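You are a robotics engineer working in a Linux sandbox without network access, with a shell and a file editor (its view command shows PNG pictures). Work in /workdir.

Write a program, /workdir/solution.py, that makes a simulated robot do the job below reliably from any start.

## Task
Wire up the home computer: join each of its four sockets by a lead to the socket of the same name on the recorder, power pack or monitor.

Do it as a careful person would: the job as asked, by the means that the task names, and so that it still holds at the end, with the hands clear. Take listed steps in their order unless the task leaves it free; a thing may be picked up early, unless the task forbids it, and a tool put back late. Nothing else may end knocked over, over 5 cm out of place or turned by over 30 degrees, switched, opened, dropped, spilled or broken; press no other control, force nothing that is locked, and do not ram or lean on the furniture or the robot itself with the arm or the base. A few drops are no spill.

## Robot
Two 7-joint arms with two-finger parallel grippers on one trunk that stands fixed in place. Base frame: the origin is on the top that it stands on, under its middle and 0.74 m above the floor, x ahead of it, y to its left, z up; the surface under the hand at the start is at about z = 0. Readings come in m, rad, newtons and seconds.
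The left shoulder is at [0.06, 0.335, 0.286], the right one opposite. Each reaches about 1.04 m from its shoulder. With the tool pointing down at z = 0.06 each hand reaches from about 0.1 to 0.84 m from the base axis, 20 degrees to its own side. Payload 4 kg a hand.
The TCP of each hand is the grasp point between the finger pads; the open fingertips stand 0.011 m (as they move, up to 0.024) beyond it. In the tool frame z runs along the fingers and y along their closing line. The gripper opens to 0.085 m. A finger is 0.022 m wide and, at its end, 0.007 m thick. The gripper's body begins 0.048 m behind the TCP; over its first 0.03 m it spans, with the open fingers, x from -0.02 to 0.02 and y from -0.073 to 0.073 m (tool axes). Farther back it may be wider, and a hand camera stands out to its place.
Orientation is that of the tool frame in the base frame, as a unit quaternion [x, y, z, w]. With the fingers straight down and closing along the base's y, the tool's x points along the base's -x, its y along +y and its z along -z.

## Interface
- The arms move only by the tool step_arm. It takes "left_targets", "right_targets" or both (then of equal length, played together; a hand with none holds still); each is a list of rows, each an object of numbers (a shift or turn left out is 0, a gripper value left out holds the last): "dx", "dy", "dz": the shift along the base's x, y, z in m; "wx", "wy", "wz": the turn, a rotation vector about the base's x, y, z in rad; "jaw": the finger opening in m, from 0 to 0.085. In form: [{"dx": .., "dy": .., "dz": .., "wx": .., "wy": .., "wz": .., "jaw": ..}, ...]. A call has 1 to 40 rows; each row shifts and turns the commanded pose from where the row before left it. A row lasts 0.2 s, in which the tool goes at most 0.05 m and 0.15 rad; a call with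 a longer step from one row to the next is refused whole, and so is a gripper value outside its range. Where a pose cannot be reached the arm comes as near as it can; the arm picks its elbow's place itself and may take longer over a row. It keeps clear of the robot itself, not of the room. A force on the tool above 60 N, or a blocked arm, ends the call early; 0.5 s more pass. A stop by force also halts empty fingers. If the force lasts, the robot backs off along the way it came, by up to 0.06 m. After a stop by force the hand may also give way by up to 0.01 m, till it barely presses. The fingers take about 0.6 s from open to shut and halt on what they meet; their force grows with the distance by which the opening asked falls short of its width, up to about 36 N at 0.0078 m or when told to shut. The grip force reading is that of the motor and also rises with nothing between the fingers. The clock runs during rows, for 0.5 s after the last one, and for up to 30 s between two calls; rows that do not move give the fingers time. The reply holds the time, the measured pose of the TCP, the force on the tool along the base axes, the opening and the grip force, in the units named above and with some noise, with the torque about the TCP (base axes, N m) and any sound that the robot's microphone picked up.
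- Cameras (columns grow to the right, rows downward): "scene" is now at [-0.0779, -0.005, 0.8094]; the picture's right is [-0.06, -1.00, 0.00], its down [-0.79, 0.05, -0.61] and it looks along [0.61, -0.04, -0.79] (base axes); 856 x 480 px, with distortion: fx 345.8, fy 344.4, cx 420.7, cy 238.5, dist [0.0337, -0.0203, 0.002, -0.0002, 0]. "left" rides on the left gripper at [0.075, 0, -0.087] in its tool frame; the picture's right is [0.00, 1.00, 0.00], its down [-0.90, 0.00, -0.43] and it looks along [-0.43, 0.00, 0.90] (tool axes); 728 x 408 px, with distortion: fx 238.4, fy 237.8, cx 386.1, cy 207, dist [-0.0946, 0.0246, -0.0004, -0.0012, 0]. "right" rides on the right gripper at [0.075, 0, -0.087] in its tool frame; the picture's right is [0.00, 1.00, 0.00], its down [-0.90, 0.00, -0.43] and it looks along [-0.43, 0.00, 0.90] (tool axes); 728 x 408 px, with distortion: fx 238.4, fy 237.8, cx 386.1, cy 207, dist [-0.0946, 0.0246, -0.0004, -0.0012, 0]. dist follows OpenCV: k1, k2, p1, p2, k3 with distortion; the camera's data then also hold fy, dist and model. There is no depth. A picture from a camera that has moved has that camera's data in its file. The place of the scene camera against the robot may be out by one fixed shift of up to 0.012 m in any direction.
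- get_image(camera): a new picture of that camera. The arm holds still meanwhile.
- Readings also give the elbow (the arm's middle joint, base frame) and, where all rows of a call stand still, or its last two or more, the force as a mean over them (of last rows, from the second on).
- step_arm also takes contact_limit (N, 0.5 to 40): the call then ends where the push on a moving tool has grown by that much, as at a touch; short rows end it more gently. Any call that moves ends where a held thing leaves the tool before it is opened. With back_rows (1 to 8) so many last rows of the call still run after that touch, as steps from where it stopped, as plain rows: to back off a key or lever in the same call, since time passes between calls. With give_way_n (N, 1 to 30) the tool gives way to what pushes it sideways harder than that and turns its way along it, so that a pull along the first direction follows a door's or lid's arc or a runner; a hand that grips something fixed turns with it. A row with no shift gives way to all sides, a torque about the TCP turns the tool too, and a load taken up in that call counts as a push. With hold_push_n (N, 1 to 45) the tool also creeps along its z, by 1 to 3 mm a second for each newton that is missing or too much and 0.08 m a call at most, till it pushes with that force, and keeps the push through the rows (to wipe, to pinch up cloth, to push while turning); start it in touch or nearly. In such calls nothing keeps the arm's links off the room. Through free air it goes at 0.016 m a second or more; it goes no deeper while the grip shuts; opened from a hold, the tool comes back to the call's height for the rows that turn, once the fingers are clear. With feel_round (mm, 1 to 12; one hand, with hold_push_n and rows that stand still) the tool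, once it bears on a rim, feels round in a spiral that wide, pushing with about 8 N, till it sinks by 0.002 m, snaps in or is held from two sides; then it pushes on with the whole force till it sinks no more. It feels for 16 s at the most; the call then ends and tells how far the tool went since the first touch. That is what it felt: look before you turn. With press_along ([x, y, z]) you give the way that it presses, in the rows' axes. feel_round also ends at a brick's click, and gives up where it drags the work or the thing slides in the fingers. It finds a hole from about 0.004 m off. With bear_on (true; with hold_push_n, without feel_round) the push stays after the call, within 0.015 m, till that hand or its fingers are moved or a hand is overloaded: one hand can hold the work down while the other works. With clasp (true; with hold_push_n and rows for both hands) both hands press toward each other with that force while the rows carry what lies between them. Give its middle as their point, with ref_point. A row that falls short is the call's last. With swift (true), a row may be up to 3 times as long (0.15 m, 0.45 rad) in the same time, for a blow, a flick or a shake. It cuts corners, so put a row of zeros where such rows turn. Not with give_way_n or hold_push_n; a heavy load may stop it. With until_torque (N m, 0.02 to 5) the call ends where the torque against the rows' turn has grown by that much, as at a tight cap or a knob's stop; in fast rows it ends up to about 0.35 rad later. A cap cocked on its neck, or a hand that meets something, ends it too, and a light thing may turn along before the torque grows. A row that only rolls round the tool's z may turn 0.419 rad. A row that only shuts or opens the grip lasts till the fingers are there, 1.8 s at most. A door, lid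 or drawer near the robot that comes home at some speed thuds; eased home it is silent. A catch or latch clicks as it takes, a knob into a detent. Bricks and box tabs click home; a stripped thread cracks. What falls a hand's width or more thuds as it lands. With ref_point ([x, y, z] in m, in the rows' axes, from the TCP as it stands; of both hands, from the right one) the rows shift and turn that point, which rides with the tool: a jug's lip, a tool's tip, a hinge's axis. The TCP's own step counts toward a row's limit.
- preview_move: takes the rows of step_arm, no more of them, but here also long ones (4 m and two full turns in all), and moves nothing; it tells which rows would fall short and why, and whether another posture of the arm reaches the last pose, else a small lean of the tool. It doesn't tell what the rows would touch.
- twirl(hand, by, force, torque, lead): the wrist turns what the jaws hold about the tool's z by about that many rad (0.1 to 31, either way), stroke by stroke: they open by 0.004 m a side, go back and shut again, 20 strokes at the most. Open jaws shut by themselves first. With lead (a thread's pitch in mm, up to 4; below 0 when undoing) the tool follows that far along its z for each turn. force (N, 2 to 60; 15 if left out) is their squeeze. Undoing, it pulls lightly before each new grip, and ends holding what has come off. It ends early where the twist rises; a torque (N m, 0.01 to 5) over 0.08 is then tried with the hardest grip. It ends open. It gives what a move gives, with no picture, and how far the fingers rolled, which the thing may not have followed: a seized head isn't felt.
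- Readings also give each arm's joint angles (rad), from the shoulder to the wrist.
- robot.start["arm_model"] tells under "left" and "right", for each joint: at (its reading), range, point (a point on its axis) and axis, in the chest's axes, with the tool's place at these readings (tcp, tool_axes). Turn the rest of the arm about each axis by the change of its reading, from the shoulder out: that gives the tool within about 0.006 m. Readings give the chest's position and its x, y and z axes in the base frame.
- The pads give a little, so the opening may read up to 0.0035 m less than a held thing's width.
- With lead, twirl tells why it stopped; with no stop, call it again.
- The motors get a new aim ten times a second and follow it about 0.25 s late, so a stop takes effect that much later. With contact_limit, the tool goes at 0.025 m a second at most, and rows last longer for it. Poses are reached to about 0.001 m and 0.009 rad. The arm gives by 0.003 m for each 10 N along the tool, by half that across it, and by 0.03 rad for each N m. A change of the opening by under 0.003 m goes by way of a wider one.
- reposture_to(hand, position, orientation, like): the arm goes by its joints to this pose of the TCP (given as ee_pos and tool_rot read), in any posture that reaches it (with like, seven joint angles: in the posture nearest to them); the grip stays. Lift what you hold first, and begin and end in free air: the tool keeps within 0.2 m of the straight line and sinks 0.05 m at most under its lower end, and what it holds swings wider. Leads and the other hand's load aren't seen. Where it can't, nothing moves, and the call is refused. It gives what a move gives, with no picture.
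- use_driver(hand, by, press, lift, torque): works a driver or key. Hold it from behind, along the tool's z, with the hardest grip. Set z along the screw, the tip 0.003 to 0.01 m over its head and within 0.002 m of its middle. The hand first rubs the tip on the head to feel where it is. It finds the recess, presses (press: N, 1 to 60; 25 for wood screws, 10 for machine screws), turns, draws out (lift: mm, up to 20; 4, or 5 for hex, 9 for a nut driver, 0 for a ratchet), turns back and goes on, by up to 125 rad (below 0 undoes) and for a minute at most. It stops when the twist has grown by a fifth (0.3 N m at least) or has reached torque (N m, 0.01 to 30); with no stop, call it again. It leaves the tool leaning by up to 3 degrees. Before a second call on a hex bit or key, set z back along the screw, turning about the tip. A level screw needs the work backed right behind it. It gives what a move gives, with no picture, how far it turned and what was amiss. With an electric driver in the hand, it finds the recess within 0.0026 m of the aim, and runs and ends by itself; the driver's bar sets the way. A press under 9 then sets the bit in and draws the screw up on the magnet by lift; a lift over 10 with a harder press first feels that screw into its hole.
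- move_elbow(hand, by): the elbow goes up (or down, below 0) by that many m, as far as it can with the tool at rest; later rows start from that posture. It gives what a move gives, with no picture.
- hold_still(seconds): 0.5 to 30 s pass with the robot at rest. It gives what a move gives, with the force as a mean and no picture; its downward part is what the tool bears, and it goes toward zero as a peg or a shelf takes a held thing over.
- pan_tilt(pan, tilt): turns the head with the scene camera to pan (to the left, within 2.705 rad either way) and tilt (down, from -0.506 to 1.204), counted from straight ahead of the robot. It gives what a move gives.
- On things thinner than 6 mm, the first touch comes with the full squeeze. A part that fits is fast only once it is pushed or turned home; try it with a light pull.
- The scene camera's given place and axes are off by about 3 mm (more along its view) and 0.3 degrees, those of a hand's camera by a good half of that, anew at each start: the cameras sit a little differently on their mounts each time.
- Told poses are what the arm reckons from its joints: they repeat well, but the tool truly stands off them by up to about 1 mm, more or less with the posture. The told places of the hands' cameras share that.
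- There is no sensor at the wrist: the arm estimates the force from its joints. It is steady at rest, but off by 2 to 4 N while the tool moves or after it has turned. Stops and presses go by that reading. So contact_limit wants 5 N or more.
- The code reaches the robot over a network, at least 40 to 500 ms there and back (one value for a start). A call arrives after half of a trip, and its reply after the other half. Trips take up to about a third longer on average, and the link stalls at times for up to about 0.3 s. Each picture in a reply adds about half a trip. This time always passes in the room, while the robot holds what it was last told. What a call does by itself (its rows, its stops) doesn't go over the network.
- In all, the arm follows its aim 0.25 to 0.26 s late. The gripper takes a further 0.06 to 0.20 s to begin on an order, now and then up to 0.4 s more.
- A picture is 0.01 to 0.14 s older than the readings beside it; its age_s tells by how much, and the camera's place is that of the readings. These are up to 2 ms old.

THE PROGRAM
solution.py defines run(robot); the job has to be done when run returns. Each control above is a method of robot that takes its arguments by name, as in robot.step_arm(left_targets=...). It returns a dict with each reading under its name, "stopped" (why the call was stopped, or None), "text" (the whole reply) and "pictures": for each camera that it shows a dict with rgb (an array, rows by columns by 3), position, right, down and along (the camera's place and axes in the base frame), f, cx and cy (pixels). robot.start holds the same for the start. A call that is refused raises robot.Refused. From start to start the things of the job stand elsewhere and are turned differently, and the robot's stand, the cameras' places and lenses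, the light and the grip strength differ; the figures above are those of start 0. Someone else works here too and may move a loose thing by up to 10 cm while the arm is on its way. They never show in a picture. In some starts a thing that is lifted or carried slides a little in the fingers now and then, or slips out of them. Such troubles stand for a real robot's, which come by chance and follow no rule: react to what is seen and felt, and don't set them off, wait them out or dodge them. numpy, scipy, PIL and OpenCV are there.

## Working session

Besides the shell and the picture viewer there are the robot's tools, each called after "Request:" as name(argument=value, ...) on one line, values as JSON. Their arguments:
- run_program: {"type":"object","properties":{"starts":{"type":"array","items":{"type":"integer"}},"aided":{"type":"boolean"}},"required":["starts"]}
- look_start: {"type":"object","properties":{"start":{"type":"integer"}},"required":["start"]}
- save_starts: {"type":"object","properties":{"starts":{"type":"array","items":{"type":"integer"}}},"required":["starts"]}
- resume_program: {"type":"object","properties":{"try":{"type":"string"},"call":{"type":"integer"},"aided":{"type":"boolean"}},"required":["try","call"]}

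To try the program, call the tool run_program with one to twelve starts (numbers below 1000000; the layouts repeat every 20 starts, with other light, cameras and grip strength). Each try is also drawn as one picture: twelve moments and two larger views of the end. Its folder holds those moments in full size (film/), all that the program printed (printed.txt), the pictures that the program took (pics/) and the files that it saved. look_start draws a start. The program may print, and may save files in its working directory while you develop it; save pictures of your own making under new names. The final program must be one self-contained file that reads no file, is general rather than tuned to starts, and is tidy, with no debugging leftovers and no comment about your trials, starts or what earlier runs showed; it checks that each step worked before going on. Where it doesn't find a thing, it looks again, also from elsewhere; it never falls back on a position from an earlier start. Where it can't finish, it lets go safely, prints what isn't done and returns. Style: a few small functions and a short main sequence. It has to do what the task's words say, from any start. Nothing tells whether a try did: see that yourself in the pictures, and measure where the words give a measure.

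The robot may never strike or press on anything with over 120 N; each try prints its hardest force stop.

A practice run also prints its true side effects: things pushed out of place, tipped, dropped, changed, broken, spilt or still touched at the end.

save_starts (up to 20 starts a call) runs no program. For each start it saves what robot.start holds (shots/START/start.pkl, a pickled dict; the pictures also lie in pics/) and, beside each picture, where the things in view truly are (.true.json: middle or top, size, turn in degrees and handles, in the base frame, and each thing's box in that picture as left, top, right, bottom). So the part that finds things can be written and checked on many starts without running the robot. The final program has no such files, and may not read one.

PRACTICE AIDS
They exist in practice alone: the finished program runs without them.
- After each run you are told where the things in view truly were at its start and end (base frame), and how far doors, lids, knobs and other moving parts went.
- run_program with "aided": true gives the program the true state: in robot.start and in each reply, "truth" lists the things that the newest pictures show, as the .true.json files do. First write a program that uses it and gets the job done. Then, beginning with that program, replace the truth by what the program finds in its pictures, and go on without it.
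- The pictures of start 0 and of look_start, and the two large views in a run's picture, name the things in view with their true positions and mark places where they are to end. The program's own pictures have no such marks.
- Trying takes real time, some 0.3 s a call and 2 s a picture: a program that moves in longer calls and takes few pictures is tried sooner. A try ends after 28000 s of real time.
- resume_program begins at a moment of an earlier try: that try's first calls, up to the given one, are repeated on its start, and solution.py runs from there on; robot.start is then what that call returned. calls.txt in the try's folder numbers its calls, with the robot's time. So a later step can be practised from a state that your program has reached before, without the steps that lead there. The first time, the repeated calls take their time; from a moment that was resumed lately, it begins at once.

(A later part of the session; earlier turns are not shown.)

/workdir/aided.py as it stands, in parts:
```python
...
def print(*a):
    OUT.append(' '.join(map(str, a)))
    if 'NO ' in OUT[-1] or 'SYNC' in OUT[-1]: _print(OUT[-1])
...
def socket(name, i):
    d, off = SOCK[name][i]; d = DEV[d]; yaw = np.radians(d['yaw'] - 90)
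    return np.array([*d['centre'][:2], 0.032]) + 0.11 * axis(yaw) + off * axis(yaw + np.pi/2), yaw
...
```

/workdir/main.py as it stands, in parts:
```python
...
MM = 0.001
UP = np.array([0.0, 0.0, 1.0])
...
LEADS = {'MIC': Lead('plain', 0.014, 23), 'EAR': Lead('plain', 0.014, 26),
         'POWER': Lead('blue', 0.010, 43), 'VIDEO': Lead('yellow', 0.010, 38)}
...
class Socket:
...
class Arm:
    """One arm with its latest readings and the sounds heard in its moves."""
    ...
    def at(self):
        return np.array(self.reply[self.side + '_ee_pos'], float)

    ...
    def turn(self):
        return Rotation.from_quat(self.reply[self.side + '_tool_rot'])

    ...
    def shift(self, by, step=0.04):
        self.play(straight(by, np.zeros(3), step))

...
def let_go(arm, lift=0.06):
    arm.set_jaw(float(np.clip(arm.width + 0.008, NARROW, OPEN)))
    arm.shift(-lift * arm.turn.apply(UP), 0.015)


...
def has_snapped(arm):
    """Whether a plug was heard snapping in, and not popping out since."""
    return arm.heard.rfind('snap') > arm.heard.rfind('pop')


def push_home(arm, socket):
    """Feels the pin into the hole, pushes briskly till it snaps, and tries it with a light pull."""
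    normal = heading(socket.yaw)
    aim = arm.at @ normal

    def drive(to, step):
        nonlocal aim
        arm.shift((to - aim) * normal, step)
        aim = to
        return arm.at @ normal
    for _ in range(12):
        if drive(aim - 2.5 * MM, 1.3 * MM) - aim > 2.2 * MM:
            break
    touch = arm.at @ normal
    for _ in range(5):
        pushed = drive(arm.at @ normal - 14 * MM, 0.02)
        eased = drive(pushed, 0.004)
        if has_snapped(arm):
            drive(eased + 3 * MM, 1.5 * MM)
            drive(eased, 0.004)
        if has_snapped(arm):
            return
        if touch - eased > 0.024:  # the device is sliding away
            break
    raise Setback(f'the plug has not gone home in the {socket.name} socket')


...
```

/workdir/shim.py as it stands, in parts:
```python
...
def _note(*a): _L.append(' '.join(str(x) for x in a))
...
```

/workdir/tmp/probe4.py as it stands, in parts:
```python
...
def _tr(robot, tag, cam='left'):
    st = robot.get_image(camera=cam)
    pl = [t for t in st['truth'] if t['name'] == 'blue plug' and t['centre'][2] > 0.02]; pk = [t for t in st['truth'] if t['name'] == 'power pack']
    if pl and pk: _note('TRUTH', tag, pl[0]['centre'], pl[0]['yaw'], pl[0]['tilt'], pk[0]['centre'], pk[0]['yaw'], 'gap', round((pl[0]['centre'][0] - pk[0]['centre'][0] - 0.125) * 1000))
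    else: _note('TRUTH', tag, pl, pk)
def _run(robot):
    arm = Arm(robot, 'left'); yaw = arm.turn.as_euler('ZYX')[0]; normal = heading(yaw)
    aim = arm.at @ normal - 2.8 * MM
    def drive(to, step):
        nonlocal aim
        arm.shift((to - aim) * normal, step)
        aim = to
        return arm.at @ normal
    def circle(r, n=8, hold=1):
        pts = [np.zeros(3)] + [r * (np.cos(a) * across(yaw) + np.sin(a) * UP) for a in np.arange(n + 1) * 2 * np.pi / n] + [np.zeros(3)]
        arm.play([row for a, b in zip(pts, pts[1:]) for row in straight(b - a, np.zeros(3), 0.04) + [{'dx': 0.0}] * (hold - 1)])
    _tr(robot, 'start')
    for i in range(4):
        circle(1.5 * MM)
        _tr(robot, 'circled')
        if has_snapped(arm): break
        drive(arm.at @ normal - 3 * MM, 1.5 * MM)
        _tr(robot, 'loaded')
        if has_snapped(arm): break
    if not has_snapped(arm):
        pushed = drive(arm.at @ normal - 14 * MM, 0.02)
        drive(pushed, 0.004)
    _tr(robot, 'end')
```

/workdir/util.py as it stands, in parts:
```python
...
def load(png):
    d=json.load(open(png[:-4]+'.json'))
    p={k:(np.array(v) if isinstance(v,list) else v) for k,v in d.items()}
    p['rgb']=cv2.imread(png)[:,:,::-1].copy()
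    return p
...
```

```bash
cd /workdir; grep -v "picture left _run/_tr $" $(ls -d runs/* | tail -1)/out.txt | cut -c1-175
```

```text
TRUTH start [0.462, 0.173, 0.032] 92.0 90 [0.328, 0.168, 0.031] 92.0 gap 9
  2 l _run/circle            t=231.2 at=[0.4627 0.1731 0.0518] cmd=[ 0.  0. -0.] short=[ 0.4 -0.2 -0. ] F=[5.7, 0.8, -1.6] w=0.0116    E [0.298 0.242 0.621]
TRUTH circled [0.462, 0.173, 0.032] 92.0 90 [0.328, 0.168, 0.031] 92.0 gap 9
  4 l _run/shift             t=232.2 at=[0.4627 0.1731 0.0518] cmd=[-0.6 -0.   0. ] short=[-0.6 -0.   0. ] F=[5.6, 0.8, -1.5] w=0.0116    E [0.298 0.242 0.621]
TRUTH loaded [0.462, 0.173, 0.032] 92.0 90 [0.328, 0.168, 0.031] 92.0 gap 9
  6 l _run/circle            t=235.1 at=[0.4623 0.1732 0.0518] cmd=[ 0.  0. -0.] short=[ 0.4 -0.1 -0. ] F=[5.5, 0.1, -2.3] w=0.0116    E [0.298 0.242 0.621]
TRUTH circled [0.461, 0.173, 0.032] 92.0 90 [0.328, 0.168, 0.031] 92.0 gap 8
  8 l _run/shift             t=236.2 at=[0.4623 0.1732 0.0518] cmd=[-0.4 -0.   0. ] short=[-0.4 -0.   0. ] F=[5.3, -0.1, -2.3] w=0.0116    E [0.298 0.242 0.621]
TRUTH loaded [0.461, 0.173, 0.032] 92.0 90 [0.328, 0.168, 0.031] 92.0 gap 8
 10 l _run/circle            t=239.1 at=[0.4619 0.1733 0.0518] cmd=[ 0.  0. -0.] short=[ 0.4 -0.1 -0. ] F=[5.2, 0.6, -2.6] w=0.0116    E [0.298 0.242 0.622]
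TRUTH circled [0.461, 0.173, 0.032] 92.0 90 [0.328, 0.168, 0.031] 92.0 gap 8
 12 l _run/shift             t=240.2 at=[0.4619 0.1733 0.0518] cmd=[-0.4 -0.   0. ] short=[-0.4 -0.   0. ] F=[5.6, 0.4, -2.8] w=0.0116    E [0.298 0.242 0.622]
TRUTH loaded [0.461, 0.173, 0.032] 92.0 90 [0.328, 0.168, 0.031] 92.0 gap 8
 14 l _run/circle            t=243.2 at=[0.4619 0.1731 0.0518] cmd=[ 0.  0. -0.] short=[ 0.   0.2 -0. ] F=[4.5, 1.9, -1.7] w=0.0116    E [0.298 0.242 0.622]
TRUTH circled [0.461, 0.173, 0.032] 92.0 90 [0.328, 0.168, 0.031] 92.0 gap 8
 16 l _run/shift             t=244.3 at=[0.4619 0.1731 0.0518] cmd=[-0. -0.  0.] short=[-0. -0.  0.] F=[4.1, 1.9, -1.7] w=0.0116    E [0.298 0.242 0.622]
TRUTH loaded [0.461, 0.173, 0.032] 92.0 90 [0.328, 0.168, 0.031] 92.0 gap 8
 18 l _run/shift             t=245.4 at=[0.4526 0.1732 0.0519] cmd=[-11.   -0.3   0. ] short=[-1.7 -0.4 -0.1] F=[10.6, 2.7, -2.6] w=0.0116    E [0.292 0.241 0.625]
 19 l _run/shift             t=247.3 at=[0.4529 0.1731 0.0514] cmd=[4.7 0.1 0. ] short=[4.4 0.2 0.5] F=[-1.7, 1.2, -1.5] w=0.0116    E [0.295 0.242 0.623]
TRUTH end [0.452, 0.173, 0.032] 92.0 91 [0.32, 0.168, 0.031] 93.0 gap 7
```

```bash
cd /workdir; cat > tmp/prof.py <<'E'
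import re,glob,numpy as np,pickle,sys
def g(l,k): return np.array([float(x) for x in re.search(k+r'=\[([^\]]*)\]',l).group(1).replace(',',' ').split()])
want=sys.argv[1]
for d in sorted(sum((glob.glob(p) for p in sys.argv[2:]),[])):
    try: L=open(d+'/out.txt').read().split('\n'); fr={f['n']:f for f in pickle.load(open(d+'/log.pkl','rb'))}
    except FileNotFoundError: continue
    cur=[]
    for i,l in enumerate(L):
        if 'picture' in l and 'line_up' in l: n0=int(l[:3])
        if 'line_up/shift' in l: cur=[l]
        elif 'push_home/shift' in l: cur.append(l)
        elif l.startswith('## push_home'):
            m=re.search(r'Socket\((\w+) \[\s*(\S+)\s+(\S+?)\s*\]',l); name=m[1]; y=float(m[3])
            dev={'POWER':'pack' if y>0.04 else 'comp','VIDEO':'mon' if y>0.15 else 'comp'}.get(name,'jack')
            if dev!=want or not fr[n0].get('truth'): continue
            n1=min(n for n in fr if n>n0)
            T0={t['name']:t for t in fr[n0]['truth']}; T1={t['name']:t for t in fr[n1]['truth']}
            k={'pack':'power pack','mon':'test monitor','comp':'home computer'}[want]
            if k not in T0 or k not in T1: continue
            slide=(T0[k]['centre'][0]-T1[k]['centre'][0])*1000
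            seat=g(cur[-1],'at')[0]*1000+slide
            print(d[5:].ljust(15),name,'rail gap',round(T0[k]['centre'][0]*1000),'slide',round(slide),' '.join(f"{g(x,'at')[0]*1000-seat:.1f}:{g(x,'F')[0]:.0f}/{g(x,'F')[1]:.0f}/{g(x,'F')[2]:.0f}" for x in cur[1:-3]))
E
python3 tmp/prof.py pack 'runs/013_*' 'runs/019_*' 'runs/023_*' 'runs/026_*' 'runs/031_*' 'runs/034_*'; echo;  python3 tmp/prof.py mon 'runs/019_*'
```

```text
013_start10     POWER rail gap 324 slide 1 13.9:1/0/-0 10.8:1/1/-1 8.8:2/-1/-0 7.4:4/-3/-1 6.6:5/-3/-2 -1.2:8/-2/-3
013_start12     POWER rail gap 295 slide 1 13.5:2/1/0 10.7:-1/0/-0 8.8:1/-1/1 7.5:3/-1/-1 5.8:6/0/-2 4.9:8/1/-3 -1.2:13/3/-6
013_start15     POWER rail gap 303 slide 2 12.2:1/1/-1 9.8:0/0/-0 7.8:2/-1/-3 6.2:3/-0/-4 5.7:4/1/-2 -2.4:10/1/-5
013_start16     POWER rail gap 295 slide 1 15.0:0/-0/1 12.0:0/-0/0 10.3:0/-1/-0 8.2:2/-0/-1 7.0:4/1/-1 5.5:6/1/-1 -1.5:12/1/-3
013_start17     POWER rail gap 305 slide 0 11.7:0/0/-2 9.7:1/-2/-1 7.9:2/-2/-2 7.1:5/-3/-3 -0.4:10/-1/-1
013_start18     POWER rail gap 260 slide 1 14.7:1/1/-2 12.3:1/1/-0 9.9:-1/1/-0 8.7:2/0/-0 6.9:5/-1/-2 6.0:6/1/-2 -1.4:12/1/-2
013_start19     POWER rail gap 320 slide 4 14.3:1/1/-1 11.9:1/1/-0 9.2:3/-0/-1 7.7:4/-1/-0 6.5:5/-0/-1 5.3:8/-1/-1 -4.3:7/-0/-5
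013_start8      POWER rail gap 345 slide 1 13.8:2/-0/1 10.7:1/0/1 8.9:2/1/2 7.3:5/2/0 5.7:7/2/-1 -1.4:13/1/-3
019_start20     POWER rail gap 335 slide 2 14.1:-0/2/0 11.5:0/1/-0 9.1:1/2/-1 7.6:3/2/-1 6.5:5/2/-1 -1.9:8/3/-5
019_start21     POWER rail gap 300 slide 1 13.6:-0/0/-1 10.9:-0/0/-1 8.9:1/2/-0 7.9:2/2/-1 6.9:3/2/-1 -1.3:8/2/-3
019_start22     POWER rail gap 313 slide 2 13.7:0/2/-1 10.7:-0/1/-2 8.7:-1/-1/1 7.4:2/-1/-1 6.4:4/-1/-1 -2.2:8/0/-4
019_start23     POWER rail gap 373 slide 4 12.6:2/-0/-1 10.2:1/0/-2 7.8:1/0/-1 6.4:3/1/-3 5.1:4/1/-4 -4.2:10/0/-6
019_start24     POWER rail gap 309 slide 4 16.2:3/-1/1 13.2:3/0/2 11.1:2/0/1 9.2:6/2/2 7.6:7/2/0 6.2:8/3/-1 -4.3:10/0/-3
019_start25     POWER rail gap 268 slide 2 12.3:3/-0/1 9.7:2/0/1 7.7:4/-1/2 6.4:5/-1/1 5.4:7/-1/0 -2.3:13/-1/-1
019_start26     POWER rail gap 295 slide 1 11.1:2/1/-0 8.7:2/1/-1 7.6:3/3/-1 6.4:4/2/-2 -1.3:11/-0/-4
019_start27     POWER rail gap 359 slide 2 15.7:0/-1/-2 13.3:0/-1/-1 11.1:1/-1/-0 8.8:1/-1/0 7.6:3/-1/-0 6.7:5/-2/-1 -2.2:9/-2/-4
019_start28     POWER rail gap 345 slide 1 17.2:-0/-1/-2 14.5:0/-1/-1 11.8:1/-1/-2 9.5:1/1/-0 7.8:3/-1/-0 6.6:6/-0/-0 5.4:7/0/1 -1.4:13/-2/-4
019_start29     POWER rail gap 295 slide 1 15.8:1/-0/1 13.4:0/-0/0 10.6:-0/0/1 8.7:1/-1/1 7.2:3/-2/1 6.3:5/-1/0 -1.5:10/-1/-3
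019_start31     POWER rail gap 311 slide 1 15.5:-1/0/-2 12.9:-1/1/-1 10.7:-1/-0/-1 8.2:1/-1/-0 7.2:2/-1/-2 -1.0:8/-1/-4
019_start33     POWER rail gap 356 slide 2 15.0:0/-0/1 13.5:0/1/-0 10.4:0/-0/1 8.8:3/-1/-0 7.2:4/-0/-2 6.3:5/0/-2 -2.3:8/1/-3
023_start30     POWER rail gap 324 slide 2 14.6:1/1/1 12.1:1/2/1 9.6:2/2/-2 8.5:3/1/-3 6.7:4/2/-2 6.0:6/2/-1 -2.4:8/3/-4
023_start32     POWER rail gap 295 slide 1 11.5:-2/1/-2 8.8:0/-0/-1 7.2:2/0/-2 6.0:2/-1/-4 -1.4:9/1/-6
023_start34     POWER rail gap 302 slide 1 16.9:-0/1/-1 14.8:-0/1/-1 12.0:-0/0/-1 9.9:0/1/-1 8.2:1/1/-1 6.7:3/2/-1 -1.3:8/2/-4
023_start35     POWER rail gap 303 slide 2 13.4:1/-0/-2 10.1:0/1/-3 7.8:1/-0/-2 6.7:3/1/-1 5.7:5/-0/-2 -2.4:10/-2/-3
023_start36     POWER rail gap 295 slide 1 12.9:0/0/-2 10.0:1/0/-1 8.5:3/0/-2 7.3:5/1/-2 -1.0:11/1/-8
023_start37     POWER rail gap 305 slide 1 13.7:3/1/-2 11.1:4/2/-3 8.9:5/-2/-3 7.9:5/-4/-2 6.9:7/-3/-2 -1.4:11/0/-5
023_start38     POWER rail gap 260 slide 0 14.2:1/1/-2 11.7:2/0/-1 9.6:2/1/-2 8.3:3/3/-0 7.4:6/2/-0 0.0:11/2/-6
023_start39     POWER rail gap 320 slide 2 15.6:-0/-1/1 13.1:-1/-1/1 10.2:0/-1/1 8.6:2/-1/0 7.4:3/-1/0 6.3:6/-1/-1 -1.9:10/-2/-4
023_start48     POWER rail gap 345 slide 1 14.7:-0/1/-1 12.2:0/-0/-3 9.4:0/0/-1 8.0:2/1/-0 6.6:3/0/-2 -1.3:10/1/-2
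026_start5200   POWER rail gap 335 slide 0 16.7:-1/1/-2 14.4:-1/1/-2 12.1:-1/1/-2 9.7:-0/-1/-1 8.5:1/-2/-2 7.0:3/-3/-2 -0.3:10/0/-4
026_start5209   POWER rail gap 295 slide 1 15.2:1/-2/1 12.3:1/-1/1 10.1:1/-1/2 8.3:3/-2/-0 6.9:4/-3/-1 5.4:7/-2/-2 -1.2:14/-2/-5
031_start51     POWER rail gap 294 slide 0 12.2:1/0/-0 9.7:1/0/-2 8.6:3/1/-4 7.1:5/2/-4 5.6:6/2/-5 -0.7:15/0/-6
031_start53     POWER rail gap 334 slide 2 11.1:1/1/-2 8.4:2/0/-1 7.8:4/0/-0 6.0:5/1/1 -2.3:11/2/-0
031_start66     POWER rail gap 294 slide 0 13.8:3/1/1 11.4:-2/-1/-0 9.2:-1/-0/-1 7.9:2/-1/-1 6.7:6/-0/-0 -0.4:12/-1/-3
031_start68     POWER rail gap 344 slide 0 13.5:2/-0/-4 11.1:1/1/-4 9.1:2/-1/-2 7.7:4/-0/-2 6.6:6/1/-2 -0.2:14/-1/-6
034_start84353  POWER rail gap 356 slide 5 12.0:0/2/-1 9.0:1/1/-2 7.1:4/0/-2 5.5:5/0/-6 4.2:8/0/-6 -5.1:10/2/-4
034_start84359  POWER rail gap 320 slide 1 14.4:1/-0/-0 12.1:-0/0/0 9.7:-1/0/1 8.3:1/0/0 7.0:3/1/0 -1.2:9/2/-5

019_start20     VIDEO rail gap 297 slide 0 13.9:-1/-1/-2 11.2:-3/-2/-2 9.2:-0/-0/-4 7.6:2/-1/-2 6.0:3/0/-3 5.1:6/-0/-4 -0.5:12/-0/-5
019_start21     VIDEO rail gap 307 slide 0 12.4:-1/-0/0 10.7:-0/-0/-0 8.5:1/1/-1 7.4:3/0/-1 5.8:5/-0/-1 -0.6:11/-0/-4
019_start22     VIDEO rail gap 305 slide 0 13.8:1/-2/-1 10.9:0/-1/-2 9.2:1/-1/-2 7.5:4/-1/-3 6.4:4/-1/-3 -0.3:10/-2/-8
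019_start23     VIDEO rail gap 351 slide 0 15.2:2/-1/1 13.2:2/0/0 10.5:2/0/0 9.0:4/1/1 7.2:6/1/0 6.0:7/0/-1 -0.3:16/-1/-4
019_start24     VIDEO rail gap 317 slide 0 15.6:1/-1/1 13.4:3/-2/1 10.8:4/1/1 9.0:2/0/1 7.7:6/-1/2 -0.5:10/0/-4
019_start25     VIDEO rail gap 253 slide 0 13.4:2/1/-2 10.0:2/-0/-2 8.8:3/-0/-1 7.7:5/1/-1 0.0:10/-0/-5
019_start26     VIDEO rail gap 295 slide 0 13.0:0/1/1 10.2:-0/1/0 8.4:2/-0/-4 6.9:5/-0/-3 5.5:7/-0/-4 -0.4:14/1/-6
019_start27     VIDEO rail gap 353 slide 0 13.2:-0/0/-2 11.0:-0/-1/-2 9.5:1/0/-4 7.6:3/0/-6 6.4:5/0/-6 -0.4:11/0/-7
019_start28     VIDEO rail gap 350 slide 0 14.5:-2/-0/1 11.5:-2/0/1 9.4:0/-0/0 8.0:2/0/1 7.0:2/-0/-0 -0.3:10/-2/-4
019_start29     VIDEO rail gap 297 slide 0 13.8:2/-1/-2 11.4:1/-1/-2 9.4:2/0/-1 8.0:4/-1/-2 6.3:5/1/-2 -0.5:13/-1/-7
019_start31     VIDEO rail gap 306 slide 0 15.5:0/-2/0 13.0:-0/-1/-1 10.5:-1/-0/-0 9.2:1/1/1 7.2:4/-0/-1 5.7:6/-0/-1 -0.3:12/-1/-0
019_start33     VIDEO rail gap 307 slide 0 14.3:1/-2/-0 12.5:0/-1/0 10.0:2/-0/1 8.0:3/-1/1 6.3:3/-3/-0 5.4:5/-3/-1 -0.5:13/-3/-4
```

```bash
cd /workdir; python3 - <<'E'
s=open('tmp/probe4.py').read()
s=s[:s.index("    _tr(robot, 'start')")]+'''    _tr(robot, 'start')
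    arm.shift(-1.5 * MM * UP)
    _tr(robot, 'down')
    for i in range(2):
        pushed = drive(arm.at @ normal - 14 * MM, 0.02)
        drive(pushed, 0.004)
        _tr(robot, 'pushed')
        if has_snapped(arm): break
'''
open('tmp/probe5.py','w').write(s)
E
cat main.py shim.py tmp/probe5.py > solution.py
```

```text
(no output)
```

Request:
resume_program(try="033_start84353", call=118, aided=true)

```text
start 84353: the program ran to its end; ended at 232 s after 6 calls; force stops 0; side effects: power lead b is still touched; picture: runs/043_start84353/film.png
truly, at the start (base frame, m): white lead middle [0.615, -0.24, 0.003]; white plug middle [0.491, -0.124, 0.006], turned 89.0 degrees; white plug middle [0.488, -0.363, 0.006], turned 94.0 degrees; grey lead middle [0.618, -0.26, 0.003]; grey plug middle [0.535, -0.184, 0.006], turned 83.0 degrees; grey plug middle [0.519, -0.313, 0.006], turned 84.0 degrees; blue lead middle [0.617, 0.134, 0.002]; blue plug middle [0.485, 0.043, 0.006], turned 73.0 degrees; blue plug middle [0.556, 0.282, 0.006], turned 73.0 degrees; yellow lead middle [0.648, 0.15, 0.0]; yellow plug middle [0.485, -0.024, 0.006], turned 81.0 degrees; yellow plug middle [0.546, 0.366, 0.006], turned 81.0 degrees; data recorder middle [0.31, -0.298, 0.033], turned 90.0 degrees; power resistor middle [0.448, -0.515, 0.115], turned 98.0 degrees; power pack middle [0.356, 0.169, 0.031], turned 92.0 degrees; test monitor middle [0.307, 0.341, 0.095], turned 83.0 degrees
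truly, at the end (base frame, m): white lead middle [0.616, -0.24, 0.002]; white plug middle [0.491, -0.124, 0.006], turned 89.0 degrees; white plug middle [0.488, -0.363, 0.006], turned 94.0 degrees; grey lead middle [0.556, -0.249, 0.012]; grey plug middle [0.527, -0.169, 0.006], turned 74.0 degrees; grey plug middle [0.42, -0.266, 0.032], turned 90.0 degrees; blue lead middle [0.575, 0.089, 0.008]; blue plug middle [0.485, 0.038, 0.006], turned 58.0 degrees; blue plug middle [0.453, 0.173, 0.032], turned 92.0 degrees; yellow lead middle [0.648, 0.15, 0.0]; yellow plug middle [0.485, -0.024, 0.006], turned 81.0 degrees; yellow plug middle [0.546, 0.366, 0.006], turned 81.0 degrees; power pack middle [0.326, 0.168, 0.031], turned 92.0 degrees; test monitor middle [0.307, 0.341, 0.095], turned 83.0 degrees; power resistor middle [0.448, -0.515, 0.115], turned 98.0 degrees; home computer middle [0.31, -0.044, 0.032], turned 88.0 degrees
```

```bash
cd /workdir; grep -v "picture left _run/_tr $" $(ls -d runs/* | tail -1)/out.txt | cut -c1-175
```

```text
TRUTH start [0.462, 0.173, 0.032] 92.0 90 [0.328, 0.168, 0.031] 92.0 gap 9
  2 l _run/shift             t=229.4 at=[0.4629 0.1729 0.0518] cmd=[ 0.   0.  -1.5] short=[ 0.2  0.  -1.5] F=[5.2, 1.8, -0.4] w=0.0116    E [0.298 0.241 0.621]
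TRUTH down [0.462, 0.173, 0.032] 92.0 90 [0.328, 0.168, 0.031] 92.0 gap 9
  4 l _run/shift             t=230.5 at=[0.4544 0.1727 0.0518] cmd=[-11.4  -0.3   0. ] short=[-2.9 -0.1  0. ] F=[11.1, 0.5, -2.4] w=0.0116 ['heard: snap']   E [0.293 0.241 0.6
  5 l _run/shift             t=231.6 at=[0.4542 0.1727 0.0513] cmd=[5.5 0.2 0. ] short=[5.7 0.2 0.5] F=[1.6, 0.5, 2.8] w=0.0116    E [0.296 0.242 0.623]
TRUTH pushed [0.453, 0.173, 0.032] 92.0 91 [0.326, 0.168, 0.031] 92.0 gap 2
```

```bash
cd /workdir; python3 - <<'E'
s=open('main.py').read()
old='''    touch = arm.at @ normal
    for _ in range(5):
'''
new='''    touch = arm.at @ normal
    arm.shift(-2 * MM * UP)  # bearing down keeps a light device from sliding
    for _ in range(5):
'''
assert old in s; s=s.replace(old,new)
old='''        if touch - eased > 0.024:  # the device is sliding away
'''
new='''        if touch - eased > LEADS[socket.name].pin + 0.008:  # the device is giving way, not the socket
'''
assert old in s; s=s.replace(old,new)
open('main.py','w').write(s)
E
cat > tmp/probe6.py <<'E'


# ======== probe, development only ========
def _tr(robot, tag, arm):
    st = robot.get_image(camera=arm.side)
    pl = min((t for t in st['truth'] if t['name'].endswith(' plug')), key=lambda t: np.linalg.norm(t['centre'] - arm.at + 0.02 * UP))
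    _note('TRUTH', tag, pl['name'], pl['centre'], pl['yaw'], pl['tilt'], [(t['name'], t['centre']) for t in st['truth'] if t['name'] in ('power pack', 'home computer', 'data recorder')])
    return pl['name']
def _run(robot):
    arm = min((Arm(robot, s) for s in ('left', 'right')), key=lambda a: a.at[2]); yaw = arm.turn.as_euler('ZYX')[0]
    name = {'blue': 'POWER', 'yell': 'VIDEO', 'grey': 'MIC', 'whit': 'EAR'}[_tr(robot, 'start', arm)[:4]]
    try: push_home(arm, Socket(name, arm.at, yaw, 1)); let_go(arm, 0.04)
    except Setback: pass
    _tr(robot, 'end', arm)
E
cat main.py shim.py tmp/probe6.py > solution.py; awk '{print $1,$4}' runs/033_start84359/calls.txt | awk '/get_image/{printf "%s ", $1} /move_elbow/{printf "E%s ", $1}'
```

```text
E1 E5 10 12 15 17 19 21 24 26 31 E51 E55 60 62 65 67 69 71 74 76 81 98 100 102 105 107 112 127 129 131 134 136 141 157 159 161 164 166 171 185 187 189 192 194 196 202 E224 E228 233 235 238 240 242 244 247 249 254 276 278 280 283 285 290 307 309 311 314 316 321 338 340 342 345 347 352 369 E370 E374 379 381 384 386 E387 E391 
```

Request:
resume_program(try="033_start84353", call=114, aided=true)

```text
start 84353: the program ran to its end; ended at 239 s after 16 calls; force stops 0; side effects: none; picture: runs/044_start84353/film.png
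truly, at the start (base frame, m): white lead middle [0.615, -0.24, 0.003]; white plug middle [0.491, -0.124, 0.006], turned 89.0 degrees; white plug middle [0.488, -0.363, 0.006], turned 94.0 degrees; grey lead middle [0.618, -0.26, 0.003]; grey plug middle [0.535, -0.184, 0.006], turned 83.0 degrees; grey plug middle [0.519, -0.313, 0.006], turned 84.0 degrees; blue lead middle [0.617, 0.134, 0.002]; blue plug middle [0.485, 0.043, 0.006], turned 73.0 degrees; blue plug middle [0.556, 0.282, 0.006], turned 73.0 degrees; yellow lead middle [0.648, 0.15, 0.0]; yellow plug middle [0.485, -0.024, 0.006], turned 81.0 degrees; yellow plug middle [0.546, 0.366, 0.006], turned 81.0 degrees; data recorder middle [0.31, -0.298, 0.033], turned 90.0 degrees; power resistor middle [0.448, -0.515, 0.115], turned 98.0 degrees; power pack middle [0.356, 0.169, 0.031], turned 92.0 degrees; test monitor middle [0.307, 0.341, 0.095], turned 83.0 degrees
truly, at the end (base frame, m): white lead middle [0.616, -0.24, 0.002]; white plug middle [0.491, -0.124, 0.006], turned 89.0 degrees; white plug middle [0.488, -0.363, 0.006], turned 94.0 degrees; grey lead middle [0.556, -0.249, 0.012]; grey plug middle [0.527, -0.169, 0.006], turned 74.0 degrees; grey plug middle [0.42, -0.266, 0.032], turned 90.0 degrees; blue lead middle [0.569, 0.09, 0.009]; blue plug middle [0.485, 0.038, 0.006], turned 57.0 degrees; blue plug middle [0.442, 0.173, 0.032], turned 92.0 degrees; yellow lead middle [0.648, 0.15, 0.0]; yellow plug middle [0.485, -0.024, 0.006], turned 81.0 degrees; yellow plug middle [0.546, 0.366, 0.006], turned 81.0 degrees; power pack middle [0.315, 0.167, 0.031], turned 93.0 degrees; test monitor middle [0.307, 0.341, 0.095], turned 83.0 degrees; power resistor middle [0.448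, -0.515, 0.115], turned 98.0 degrees; home computer middle [0.31, -0.044, 0.032], turned 88.0 degrees
```

Request:
resume_program(try="033_start84353", call=32, aided=true)

```text
start 84353: the program ran to its end; ended at 87 s after 11 calls; force stops 0; side effects: power lead b is still touched; picture: runs/045_start84353/film.png
truly, at the start (base frame, m): white lead middle [0.615, -0.24, 0.003]; white plug middle [0.491, -0.124, 0.006], turned 89.0 degrees; white plug middle [0.488, -0.363, 0.006], turned 94.0 degrees; grey lead middle [0.618, -0.26, 0.003]; grey plug middle [0.535, -0.184, 0.006], turned 83.0 degrees; grey plug middle [0.519, -0.313, 0.006], turned 84.0 degrees; blue lead middle [0.617, 0.134, 0.002]; blue plug middle [0.485, 0.043, 0.006], turned 73.0 degrees; blue plug middle [0.556, 0.282, 0.006], turned 73.0 degrees; yellow lead middle [0.648, 0.15, 0.0]; yellow plug middle [0.485, -0.024, 0.006], turned 81.0 degrees; yellow plug middle [0.546, 0.366, 0.006], turned 81.0 degrees; data recorder middle [0.31, -0.298, 0.033], turned 90.0 degrees; power resistor middle [0.448, -0.515, 0.115], turned 98.0 degrees; power pack middle [0.356, 0.169, 0.031], turned 92.0 degrees; test monitor middle [0.307, 0.341, 0.095], turned 83.0 degrees
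truly, at the end (base frame, m): white lead middle [0.615, -0.24, 0.003]; white plug middle [0.491, -0.124, 0.006], turned 89.0 degrees; white plug middle [0.488, -0.363, 0.006], turned 94.0 degrees; grey lead middle [0.618, -0.26, 0.003]; grey plug middle [0.535, -0.184, 0.006], turned 83.0 degrees; grey plug middle [0.519, -0.313, 0.006], turned 84.0 degrees; blue lead middle [0.584, 0.087, 0.007]; blue plug middle [0.485, 0.04, 0.006], turned 57.0 degrees; blue plug middle [0.472, 0.172, 0.031], turned 92.0 degrees; yellow lead middle [0.648, 0.15, 0.0]; yellow plug middle [0.485, -0.024, 0.006], turned 81.0 degrees; yellow plug middle [0.546, 0.366, 0.006], turned 81.0 degrees; power pack middle [0.339, 0.167, 0.031], turned 92.0 degrees; power resistor middle [0.448, -0.515, 0.115], turned 98.0 degrees; test monitor middle [0.307, 0.341, 0.095], turned 83.0 degrees; home computer middle [0.31, -0.044, 0.032], turned 88.0 degrees
```

Request:
resume_program(try="033_start84359", call=32, aided=true)

```text
start 84359: the program ran to its end; ended at 90 s after 16 calls; force stops 0; side effects: none; picture: runs/046_start84359/film.png
truly, at the start (base frame, m): white lead middle [0.595, -0.259, 0.002]; white plug middle [0.49, -0.121, 0.006], turned 81.0 degrees; white plug middle [0.453, -0.358, 0.006], turned 81.0 degrees; grey lead middle [0.574, -0.271, 0.003]; grey plug middle [0.503, -0.184, 0.006], turned 74.0 degrees; grey plug middle [0.468, -0.309, 0.006], turned 74.0 degrees; blue lead middle [0.6, 0.118, 0.002]; blue plug middle [0.517, -0.02, 0.006], turned 98.0 degrees; blue plug middle [0.484, 0.228, 0.006], turned 98.0 degrees; yellow lead middle [0.657, 0.123, -0.009]; yellow plug middle [0.542, -0.084, 0.006], turned 96.0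 degrees; yellow plug middle [0.503, 0.307, 0.006], turned 94.0 degrees; power resistor middle [0.448, -0.515, 0.115], turned 98.0 degrees; data recorder middle [0.295, -0.297, 0.033], turned 90.0 degrees; power pack middle [0.32, 0.173, 0.031], turned 89.0 degrees; home computer middle [0.307, -0.045, 0.032], turned 89.0 degrees
truly, at the end (base frame, m): white lead middle [0.595, -0.259, 0.002]; white plug middle [0.49, -0.121, 0.006], turned 81.0 degrees; white plug middle [0.453, -0.358, 0.006], turned 81.0 degrees; grey lead middle [0.536, -0.215, 0.011]; grey plug middle [0.429, -0.152, 0.032], turned 89.0 degrees; grey plug middle [0.467, -0.306, 0.006], turned 104.0 degrees; blue lead middle [0.6, 0.118, 0.002]; blue plug middle [0.517, -0.02, 0.006], turned 98.0 degrees; blue plug middle [0.484, 0.228, 0.006], turned 98.0 degrees; yellow lead middle [0.657, 0.123, -0.009]; yellow plug middle [0.542, -0.084, 0.006], turned 96.0 degrees; yellow plug middle [0.503, 0.307, 0.006], turned 94.0 degrees; home computer middle [0.306, -0.045, 0.032], turned 89.0 degrees; data recorder middle [0.295, -0.297, 0.033], turned 90.0 degrees; test monitor middle [0.303, 0.326, 0.095], turned 90.0 degrees; power pack middle [0.32, 0.173, 0.031], turned 89.0 degrees
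```

Request:
resume_program(try="031_start66", call=86, aided=true)

```text
start 66: the program ran to its end; ended at 169 s after 15 calls; force stops 0; side effects: none; picture: runs/047_start66/film.png
truly, at the start (base frame, m): white lead middle [0.632, -0.352, 0.002]; white plug middle [0.551, -0.199, 0.006], turned 72.0 degrees; white plug middle [0.476, -0.427, 0.006], turned 72.0 degrees; grey lead middle [0.568, -0.272, 0.003]; grey plug middle [0.475, -0.205, 0.006], turned 91.0 degrees; grey plug middle [0.477, -0.335, 0.006], turned 91.0 degrees; blue lead middle [0.575, 0.116, 0.002]; blue plug middle [0.465, -0.001, 0.006], turned 86.0 degrees; blue plug middle [0.484, 0.248, 0.006], turned 86.0 degrees; yellow lead middle [0.661, 0.086, -0.01]; yellow plug middle [0.503, -0.094, 0.006], turned 86.0 degrees; yellow plug middle [0.551, 0.295, 0.006], turned 83.0 degrees; power pack middle [0.295, 0.115, 0.031], turned 90.0 degrees; test monitor middle [0.295, 0.273, 0.095], turned 90.0 degrees; data recorder middle [0.295, -0.348, 0.033], turned 90.0 degrees; home computer middle [0.308, -0.106, 0.032], turned 91.0 degrees
truly, at the end (base frame, m): white lead middle [0.607, -0.316, 0.007]; white plug middle [0.559, -0.174, 0.006], turned 74.0 degrees; white plug middle [0.419, -0.377, 0.032], turned 90.0 degrees; grey lead middle [0.536, -0.275, 0.011]; grey plug middle [0.476, -0.201, 0.006], turned 89.0 degrees; grey plug middle [0.419, -0.317, 0.031], turned 90.0 degrees; blue lead middle [0.575, 0.116, 0.002]; blue plug middle [0.465, -0.001, 0.006], turned 86.0 degrees; blue plug middle [0.484, 0.248, 0.006], turned 86.0 degrees; yellow lead middle [0.661, 0.086, -0.01]; yellow plug middle [0.503, -0.094, 0.006], turned 86.0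 degrees; yellow plug middle [0.551, 0.295, 0.006], turned 83.0 degrees; data recorder middle [0.294, -0.347, 0.033], turned 90.0 degrees; home computer middle [0.308, -0.106, 0.032], turned 91.0 degrees; power resistor middle [0.448, -0.565, 0.115], turned 98.0 degrees; test monitor middle [0.295, 0.273, 0.095], turned 90.0 degrees
```

```bash
cd /workdir; for d in $(ls -d runs/* | tail -4); do echo; echo $d; grep -v "picture .* _run/_tr $" $d/out.txt | sed 's/ E \[.*//; s/ w=[0-9.]*//; s/  */ /g' | cut -c1-175; done
```

```text
runs/044_start84353
TRUTH start blue plug [0.471, 0.173, 0.034] 92.0 91 [('power pack', [0.328, 0.167, 0.031]), ('home computer', [0.31, -0.044, 0.032])]
 2 l push_home/shift t=225.3 at=[0.4681 0.1734 0.0519] cmd=[-2.5 -0.1 0. ] short=[ 0.4 -0.3 0.6] F=[0.1, 1.7, 0.0] 
 3 l push_home/shift t=226.4 at=[0.4663 0.1733 0.0521] cmd=[-2.5 -0.1 0. ] short=[-0.7 0. -0.2] F=[0.8, 0.6, -1.2] 
 4 l push_home/shift t=227.4 at=[0.4638 0.1735 0.0511] cmd=[-2.5 -0.1 0. ] short=[ 0. -0.3 1. ] F=[0.8, 0.4, -1.2] 
 5 l push_home/shift t=228.5 at=[0.4626 0.1735 0.0514] cmd=[-2.5 -0.1 0. ] short=[-1.3 -0.1 -0.3] F=[3.5, 0.9, -5.1] 
 6 l push_home/shift t=229.6 at=[0.4611 0.1732 0.0512] cmd=[-2.5 -0.1 0. ] short=[-1. 0.2 0.2] F=[7.0, 0.4, -6.0] 
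 7 l push_home/shift t=230.4 at=[0.461 0.1732 0.0512] cmd=[ 0. 0. -2.] short=[ 0.1 0. -2. ] F=[7.5, 1.1, -1.9] 
 8 l push_home/shift t=231.3 at=[0.4512 0.1734 0.0513] cmd=[-11.5 -0.3 0. ] short=[-1.7 -0.5 -0.1] F=[9.3, 1.2, -2.8] 
 9 l push_home/shift t=232.4 at=[0.4514 0.1733 0.0509] cmd=[4.2 0.1 0. ] short=[4. 0.2 0.4] F=[2.3, 1.5, 1.6] 
 10 l push_home/shift t=233.2 at=[0.4431 0.1731 0.0513] cmd=[-13.8 -0.4 0. ] short=[-5.5 -0.2 -0.4] F=[8.2, 1.1, 0.2] ['heard: snap'] 
 11 l push_home/shift t=234.3 at=[0.4426 0.173 0.0509] cmd=[5.7 0.2 0. ] short=[6.2 0.3 0.4] F=[1.0, 1.5, 3.3] 
 12 l push_home/shift t=235.4 at=[0.4427 0.1729 0.0508] cmd=[2.5 0.1 0. ] short=[2.4 0.2 0.1] F=[-1.7, 0.9, 4.1] 
 13 l push_home/shift t=236.2 at=[0.4426 0.173 0.0509] cmd=[-3. -0.1 0. ] short=[-2.9 -0.2 -0.1] F=[2.0, 1.3, 3.0] 
## push_home Socket(POWER [0.471 0.1732] 1.6 open)
 14 l let_go/set_jaw t=237.3 at=[0.4427 0.1731 0.0499] cmd=[0 0 0] short=[-0.1 -0.1 1. ] F=[-0.3, 1.8, 0.2] 
 15 l let_go/shift t=238.7 at=[0.4426 0.1728 0.0897] cmd=[-0.1 -0.1 40. ] short=[0. 0.2 0.2] F=[-0.7, 0.1, -2.4] 
TRUTH end blue plug [0.442, 0.173, 0.032] 92.0 90 [('power pack', [0.315, 0.167, 0.031]), ('home computer', [0.31, -0.044, 0.032])]

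runs/045_start84353
TRUTH start blue plug [0.498, 0.174, 0.034] 92.0 94 [('power pack', [0.356, 0.169, 0.031]), ('home computer', [0.31, -0.044, 0.032])]
 2 l push_home/shift t=79.3 at=[0.4963 0.1746 0.0533] cmd=[-2.5 -0.1 0. ] short=[-0.3 -0.5 -0.2] F=[1.0, 1.4, -1.5] 
 3 l push_home/shift t=80.3 at=[0.4941 0.1737 0.0527] cmd=[-2.5 -0.1 0. ] short=[-0.3 0.8 0.6] F=[2.1, 2.5, -1.1] 
 4 l push_home/shift t=81.4 at=[0.4929 0.1738 0.0537] cmd=[-2.5 -0.1 0. ] short=[-1.3 -0.2 -1. ] F=[5.5, 0.6, -2.6] 
 5 l push_home/shift t=82.5 at=[0.4927 0.1738 0.0538] cmd=[-2.5 -0.1 0. ] short=[-2.3 -0.1 -0.1] F=[8.6, 0.9, -4.1] 
 6 l push_home/shift t=83.4 at=[0.4925 0.1739 0.0532] cmd=[ 0. 0. -2.] short=[ 0.2 -0.1 -1.4] F=[8.2, 0.7, -0.4] 
 7 l push_home/shift t=84.2 at=[0.4832 0.1748 0.051 ] cmd=[-10. -0.4 0. ] short=[-0.7 -1.3 2.2] F=[10.7, 1.6, -4.7] 
 8 l push_home/shift t=85.3 at=[0.4827 0.1748 0.0494] cmd=[4.7 0.2 0. ] short=[5.2 0.2 1.6] F=[1.0, 3.4, -4.9] 
 9 l push_home/shift t=86.2 at=[0.4719 0.1725 0.05 ] cmd=[-14.5 -0.6 0. ] short=[-3.7 1.7 -0.6] F=[6.6, 1.2, -8.1] 
 10 l push_home/shift t=87.0 at=[0.472 0.1726 0.0495] cmd=[3.1 0.1 0. ] short=[3. 0. 0.5] F=[1.3, -0.9, -5.2] 
SETBACK in push_home the plug has not gone home in the POWER socket
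TRUTH end blue plug [0.472, 0.172, 0.031] 92.0 93 [('power pack', [0.339, 0.167, 0.031]), ('home computer', [0.31, -0.044, 0.032])]

runs/046_start84359
TRUTH start grey plug [0.451, -0.151, 0.034] 89.0 91 [('home computer', [0.307, -0.045, 0.032]), ('data recorder', [0.295, -0.297, 0.033]), ('power pack', [0.32, 0.173, 0.031]
 2 r push_home/shift t=77.2 at=[ 0.4503 -0.1509 0.0522] cmd=[-2.5 0. 0. ] short=[-0.6 0. 0.5] F=[0.6, 0.7, -0.9] 
 3 r push_home/shift t=78.2 at=[ 0.4472 -0.1509 0.052 ] cmd=[-2.5 0. 0. ] short=[0.6 0. 0.2] F=[0.3, 0.7, -1.3] 
 4 r push_home/shift t=79.3 at=[ 0.4451 -0.1506 0.0526] cmd=[-2.5 0. 0. ] short=[-0.4 -0.3 -0.6] F=[1.1, 0.7, -0.5] 
 5 r push_home/shift t=80.3 at=[ 0.444 -0.1516 0.0517] cmd=[-2.5 0. 0. ] short=[-1.4 1. 0.9] F=[4.9, -0.9, -2.1] 
 6 r push_home/shift t=81.3 at=[ 0.441 -0.152 0.0507] cmd=[-2.5 0. 0. ] short=[0.5 0.4 1. ] F=[3.7, -0.6, -3.4] 
 7 r push_home/shift t=82.3 at=[ 0.4378 -0.1521 0.0507] cmd=[-2.5 0. 0. ] short=[0.7 0.1 0. ] F=[3.7, -1.6, -4.1] 
 8 r push_home/shift t=83.3 at=[ 0.4369 -0.1521 0.0507] cmd=[-2.5 0. 0. ] short=[-1.6 0. 0. ] F=[5.0, -1.0, -6.1] 
 9 r push_home/shift t=84.1 at=[ 0.437 -0.1521 0.0505] cmd=[ 0. 0. -2.] short=[-0.1 0. -1.8] F=[3.6, -0.8, -2.2] 
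 10 r push_home/shift t=84.9 at=[ 0.4297 -0.1523 0.0513] cmd=[-11.7 0.2 0. ] short=[-4.4 0.4 -0.8] F=[10.4, -2.9, -1.3] ['heard: snap'] 
 11 r push_home/shift t=85.9 at=[ 0.43 -0.1522 0.051 ] cmd=[ 6.7 -0.1 0. ] short=[ 6.4 -0.2 0.3] F=[0.9, -1.3, 1.4] 
 12 r push_home/shift t=87.1 at=[ 0.4302 -0.1521 0.0506] cmd=[ 3.3 -0.1 0. ] short=[ 3.1 -0.2 0.4] F=[-3.6, -2.6, 2.1] 
 13 r push_home/shift t=87.9 at=[ 0.4302 -0.1521 0.0507] cmd=[-3. 0.1 0. ] short=[-3. 0.1 -0.1] F=[-1.1, -2.1, 0.8] 
## push_home Socket(MIC [ 0.4522 -0.1509] -1.1 open)
 14 r let_go/set_jaw t=88.9 at=[ 0.4306 -0.1507 0.0503] cmd=[0 0 0] short=[-0.4 -1.4 0.4] F=[1.4, 1.3, -0.7] 
 15 r let_go/shift t=90.1 at=[ 0.4298 -0.1508 0.0903] cmd=[-0.2 0.2 40. ] short=[ 0.6 0.3 -0. ] F=[-1.4, 1.4, -0.4] 
TRUTH end grey plug [0.429, -0.152, 0.032] 89.0 91 [('home computer', [0.306, -0.045, 0.032]), ('data recorder', [0.295, -0.297, 0.033]), ('power pack', [0.32, 0.173, 0.031])]

runs/047_start66
TRUTH start grey plug [0.44, -0.317, 0.034] 90.0 92 [('data recorder', [0.294, -0.347, 0.033]), ('home computer', [0.308, -0.106, 0.032])]
 2 r push_home/shift t=156.9 at=[ 0.4404 -0.3183 0.0518] cmd=[-2.5 0. 0. ] short=[-0.4 0.8 0.6] F=[1.5, -2.0, -0.8] 
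 3 r push_home/shift t=157.9 at=[ 0.4384 -0.3176 0.0521] cmd=[-2.5 0. 0. ] short=[-0.5 -0.7 -0.3] F=[0.4, -2.3, -1.1] 
 4 r push_home/shift t=158.9 at=[ 0.4356 -0.3181 0.0524] cmd=[-2.5 0. 0. ] short=[ 0.3 0.5 -0.3] F=[0.3, -1.6, -1.3] 
 5 r push_home/shift t=159.9 at=[ 0.4352 -0.3179 0.0525] cmd=[-2.5 0. 0. ] short=[-2.1 -0.2 -0.1] F=[2.6, -2.8, -1.9] 
 6 r push_home/shift t=160.7 at=[ 0.4333 -0.3176 0.0497] cmd=[ 0. 0. -2.] short=[ 1.9 -0.3 0.8] F=[1.6, -3.8, -3.6] 
 7 r push_home/shift t=161.4 at=[ 0.4262 -0.3175 0.0501] cmd=[-13.2 0. 0. ] short=[-6.1 -0.1 -0.4] F=[9.7, -2.7, -6.0] 
 8 r push_home/shift t=162.4 at=[ 0.4262 -0.3176 0.0497] cmd=[ 6.9 -0. 0. ] short=[6.9 0.1 0.4] F=[1.7, -2.1, -1.8] 
 9 r push_home/shift t=163.2 at=[ 0.4212 -0.3177 0.0505] cmd=[-14. 0. 0.] short=[-9. 0.1 -0.8] F=[12.9, -1.8, -5.6] ['heard: snap'] 
 10 r push_home/shift t=164.4 at=[ 0.4218 -0.3174 0.05 ] cmd=[ 9. -0. 0.] short=[ 8.4 -0.3 0.5] F=[1.6, -1.2, -2.3] 
 11 r push_home/shift t=165.6 at=[ 0.422 -0.3174 0.0498] cmd=[ 3.6 -0. 0. ] short=[ 3.4 -0. 0.2] F=[-3.0, -2.1, -1.8] 
 12 r push_home/shift t=166.4 at=[ 0.4219 -0.3174 0.0499] cmd=[-3. 0. 0.] short=[-2.9 0. -0.1] F=[-1.3, -1.4, -3.3] 
## push_home Socket(MIC [ 0.4425 -0.3175] -0.1 open)
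 13 r let_go/set_jaw t=167.9 at=[ 0.4222 -0.3177 0.05 ] cmd=[0 0 0] short=[-0.3 0.3 -0.1] F=[0.1, -2.3, -1.7] 
 14 r let_go/shift t=169.1 at=[ 0.4217 -0.3178 0.09 ] cmd=[-0.2 -0.2 40. ] short=[ 0.3 -0.1 -0. ] F=[0.6, -4.0, -1.1] 
TRUTH end grey plug [0.419, -0.317, 0.031] 90.0 91 [('data recorder', [0.294, -0.347, 0.033]), ('home computer', [0.308, -0.106, 0.032])]
```

```bash
cd /workdir; python3 - <<'E'
s=open('main.py').read()
old='''    arm.shift(-2 * MM * UP)  # bearing down keeps a light device from sliding
    for _ in range(5):
'''
new='''    for _ in range(5):
        bear_down(arm)
'''
assert old in s; s=s.replace(old,new)
old='''def push_home(arm, socket):
'''
new='''def bear_down(arm):
    """Lowers the plug till it weighs on the socket with about 3 N: a light device then slides less readily."""
    missing = 3 - arm.reply[arm.side + '_contact_force'][2]
    arm.shift(-np.clip(0.45 * missing, 0, 2.7) * MM * UP)


def push_home(arm, socket):
'''
assert old in s; s=s.replace(old,new)
open('main.py','w').write(s)
E
cat main.py shim.py tmp/probe6.py > solution.py
```

```text
(no output)
```

Request:
resume_program(try="033_start84353", call=114, aided=true)

```text
start 84353: the program ran to its end; ended at 236 s after 13 calls; force stops 0; side effects: none; picture: runs/048_start84353/film.png
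truly, at the start (base frame, m): white lead middle [0.615, -0.24, 0.003]; white plug middle [0.491, -0.124, 0.006], turned 89.0 degrees; white plug middle [0.488, -0.363, 0.006], turned 94.0 degrees; grey lead middle [0.618, -0.26, 0.003]; grey plug middle [0.535, -0.184, 0.006], turned 83.0 degrees; grey plug middle [0.519, -0.313, 0.006], turned 84.0 degrees; blue lead middle [0.617, 0.134, 0.002]; blue plug middle [0.485, 0.043, 0.006], turned 73.0 degrees; blue plug middle [0.556, 0.282, 0.006], turned 73.0 degrees; yellow lead middle [0.648, 0.15, 0.0]; yellow plug middle [0.485, -0.024, 0.006], turned 81.0 degrees; yellow plug middle [0.546, 0.366, 0.006], turned 81.0 degrees; data recorder middle [0.31, -0.298, 0.033], turned 90.0 degrees; power resistor middle [0.448, -0.515, 0.115], turned 98.0 degrees; power pack middle [0.356, 0.169, 0.031], turned 92.0 degrees; test monitor middle [0.307, 0.341, 0.095], turned 83.0 degrees
truly, at the end (base frame, m): white lead middle [0.616, -0.24, 0.002]; white plug middle [0.491, -0.124, 0.006], turned 89.0 degrees; white plug middle [0.488, -0.363, 0.006], turned 94.0 degrees; grey lead middle [0.556, -0.249, 0.012]; grey plug middle [0.527, -0.169, 0.006], turned 74.0 degrees; grey plug middle [0.42, -0.266, 0.032], turned 90.0 degrees; blue lead middle [0.575, 0.089, 0.008]; blue plug middle [0.485, 0.038, 0.006], turned 58.0 degrees; blue plug middle [0.454, 0.172, 0.032], turned 92.0 degrees; yellow lead middle [0.648, 0.15, 0.0]; yellow plug middle [0.485, -0.024, 0.006], turned 81.0 degrees; yellow plug middle [0.546, 0.366, 0.006], turned 81.0 degrees; power pack middle [0.327, 0.167, 0.031], turned 92.0 degrees; test monitor middle [0.307, 0.341, 0.095], turned 83.0 degrees; power resistor middle [0.448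, -0.515, 0.115], turned 98.0 degrees; home computer middle [0.31, -0.044, 0.032], turned 88.0 degrees
```

Request:
resume_program(try="033_start84353", call=32, aided=true)

```text
start 84353: the program ran to its end; ended at 93 s after 16 calls; force stops 0; side effects: none; picture: runs/049_start84353/film.png
truly, at the start (base frame, m): white lead middle [0.615, -0.24, 0.003]; white plug middle [0.491, -0.124, 0.006], turned 89.0 degrees; white plug middle [0.488, -0.363, 0.006], turned 94.0 degrees; grey lead middle [0.618, -0.26, 0.003]; grey plug middle [0.535, -0.184, 0.006], turned 83.0 degrees; grey plug middle [0.519, -0.313, 0.006], turned 84.0 degrees; blue lead middle [0.617, 0.134, 0.002]; blue plug middle [0.485, 0.043, 0.006], turned 73.0 degrees; blue plug middle [0.556, 0.282, 0.006], turned 73.0 degrees; yellow lead middle [0.648, 0.15, 0.0]; yellow plug middle [0.485, -0.024, 0.006], turned 81.0 degrees; yellow plug middle [0.546, 0.366, 0.006], turned 81.0 degrees; data recorder middle [0.31, -0.298, 0.033], turned 90.0 degrees; power resistor middle [0.448, -0.515, 0.115], turned 98.0 degrees; power pack middle [0.356, 0.169, 0.031], turned 92.0 degrees; test monitor middle [0.307, 0.341, 0.095], turned 83.0 degrees
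truly, at the end (base frame, m): white lead middle [0.615, -0.24, 0.003]; white plug middle [0.491, -0.124, 0.006], turned 89.0 degrees; white plug middle [0.488, -0.363, 0.006], turned 94.0 degrees; grey lead middle [0.618, -0.26, 0.003]; grey plug middle [0.535, -0.184, 0.006], turned 83.0 degrees; grey plug middle [0.519, -0.313, 0.006], turned 84.0 degrees; blue lead middle [0.585, 0.087, 0.007]; blue plug middle [0.485, 0.04, 0.006], turned 57.0 degrees; blue plug middle [0.475, 0.173, 0.031], turned 92.0 degrees; yellow lead middle [0.648, 0.15, 0.0]; yellow plug middle [0.485, -0.024, 0.006], turned 81.0 degrees; yellow plug middle [0.546, 0.366, 0.006], turned 81.0 degrees; power pack middle [0.347, 0.168, 0.031], turned 92.0 degrees; power resistor middle [0.448, -0.515, 0.115], turned 98.0 degrees; test monitor middle [0.307, 0.341, 0.095], turned 83.0 degrees; home computer middle [0.31, -0.044, 0.032], turned 88.0 degrees
```

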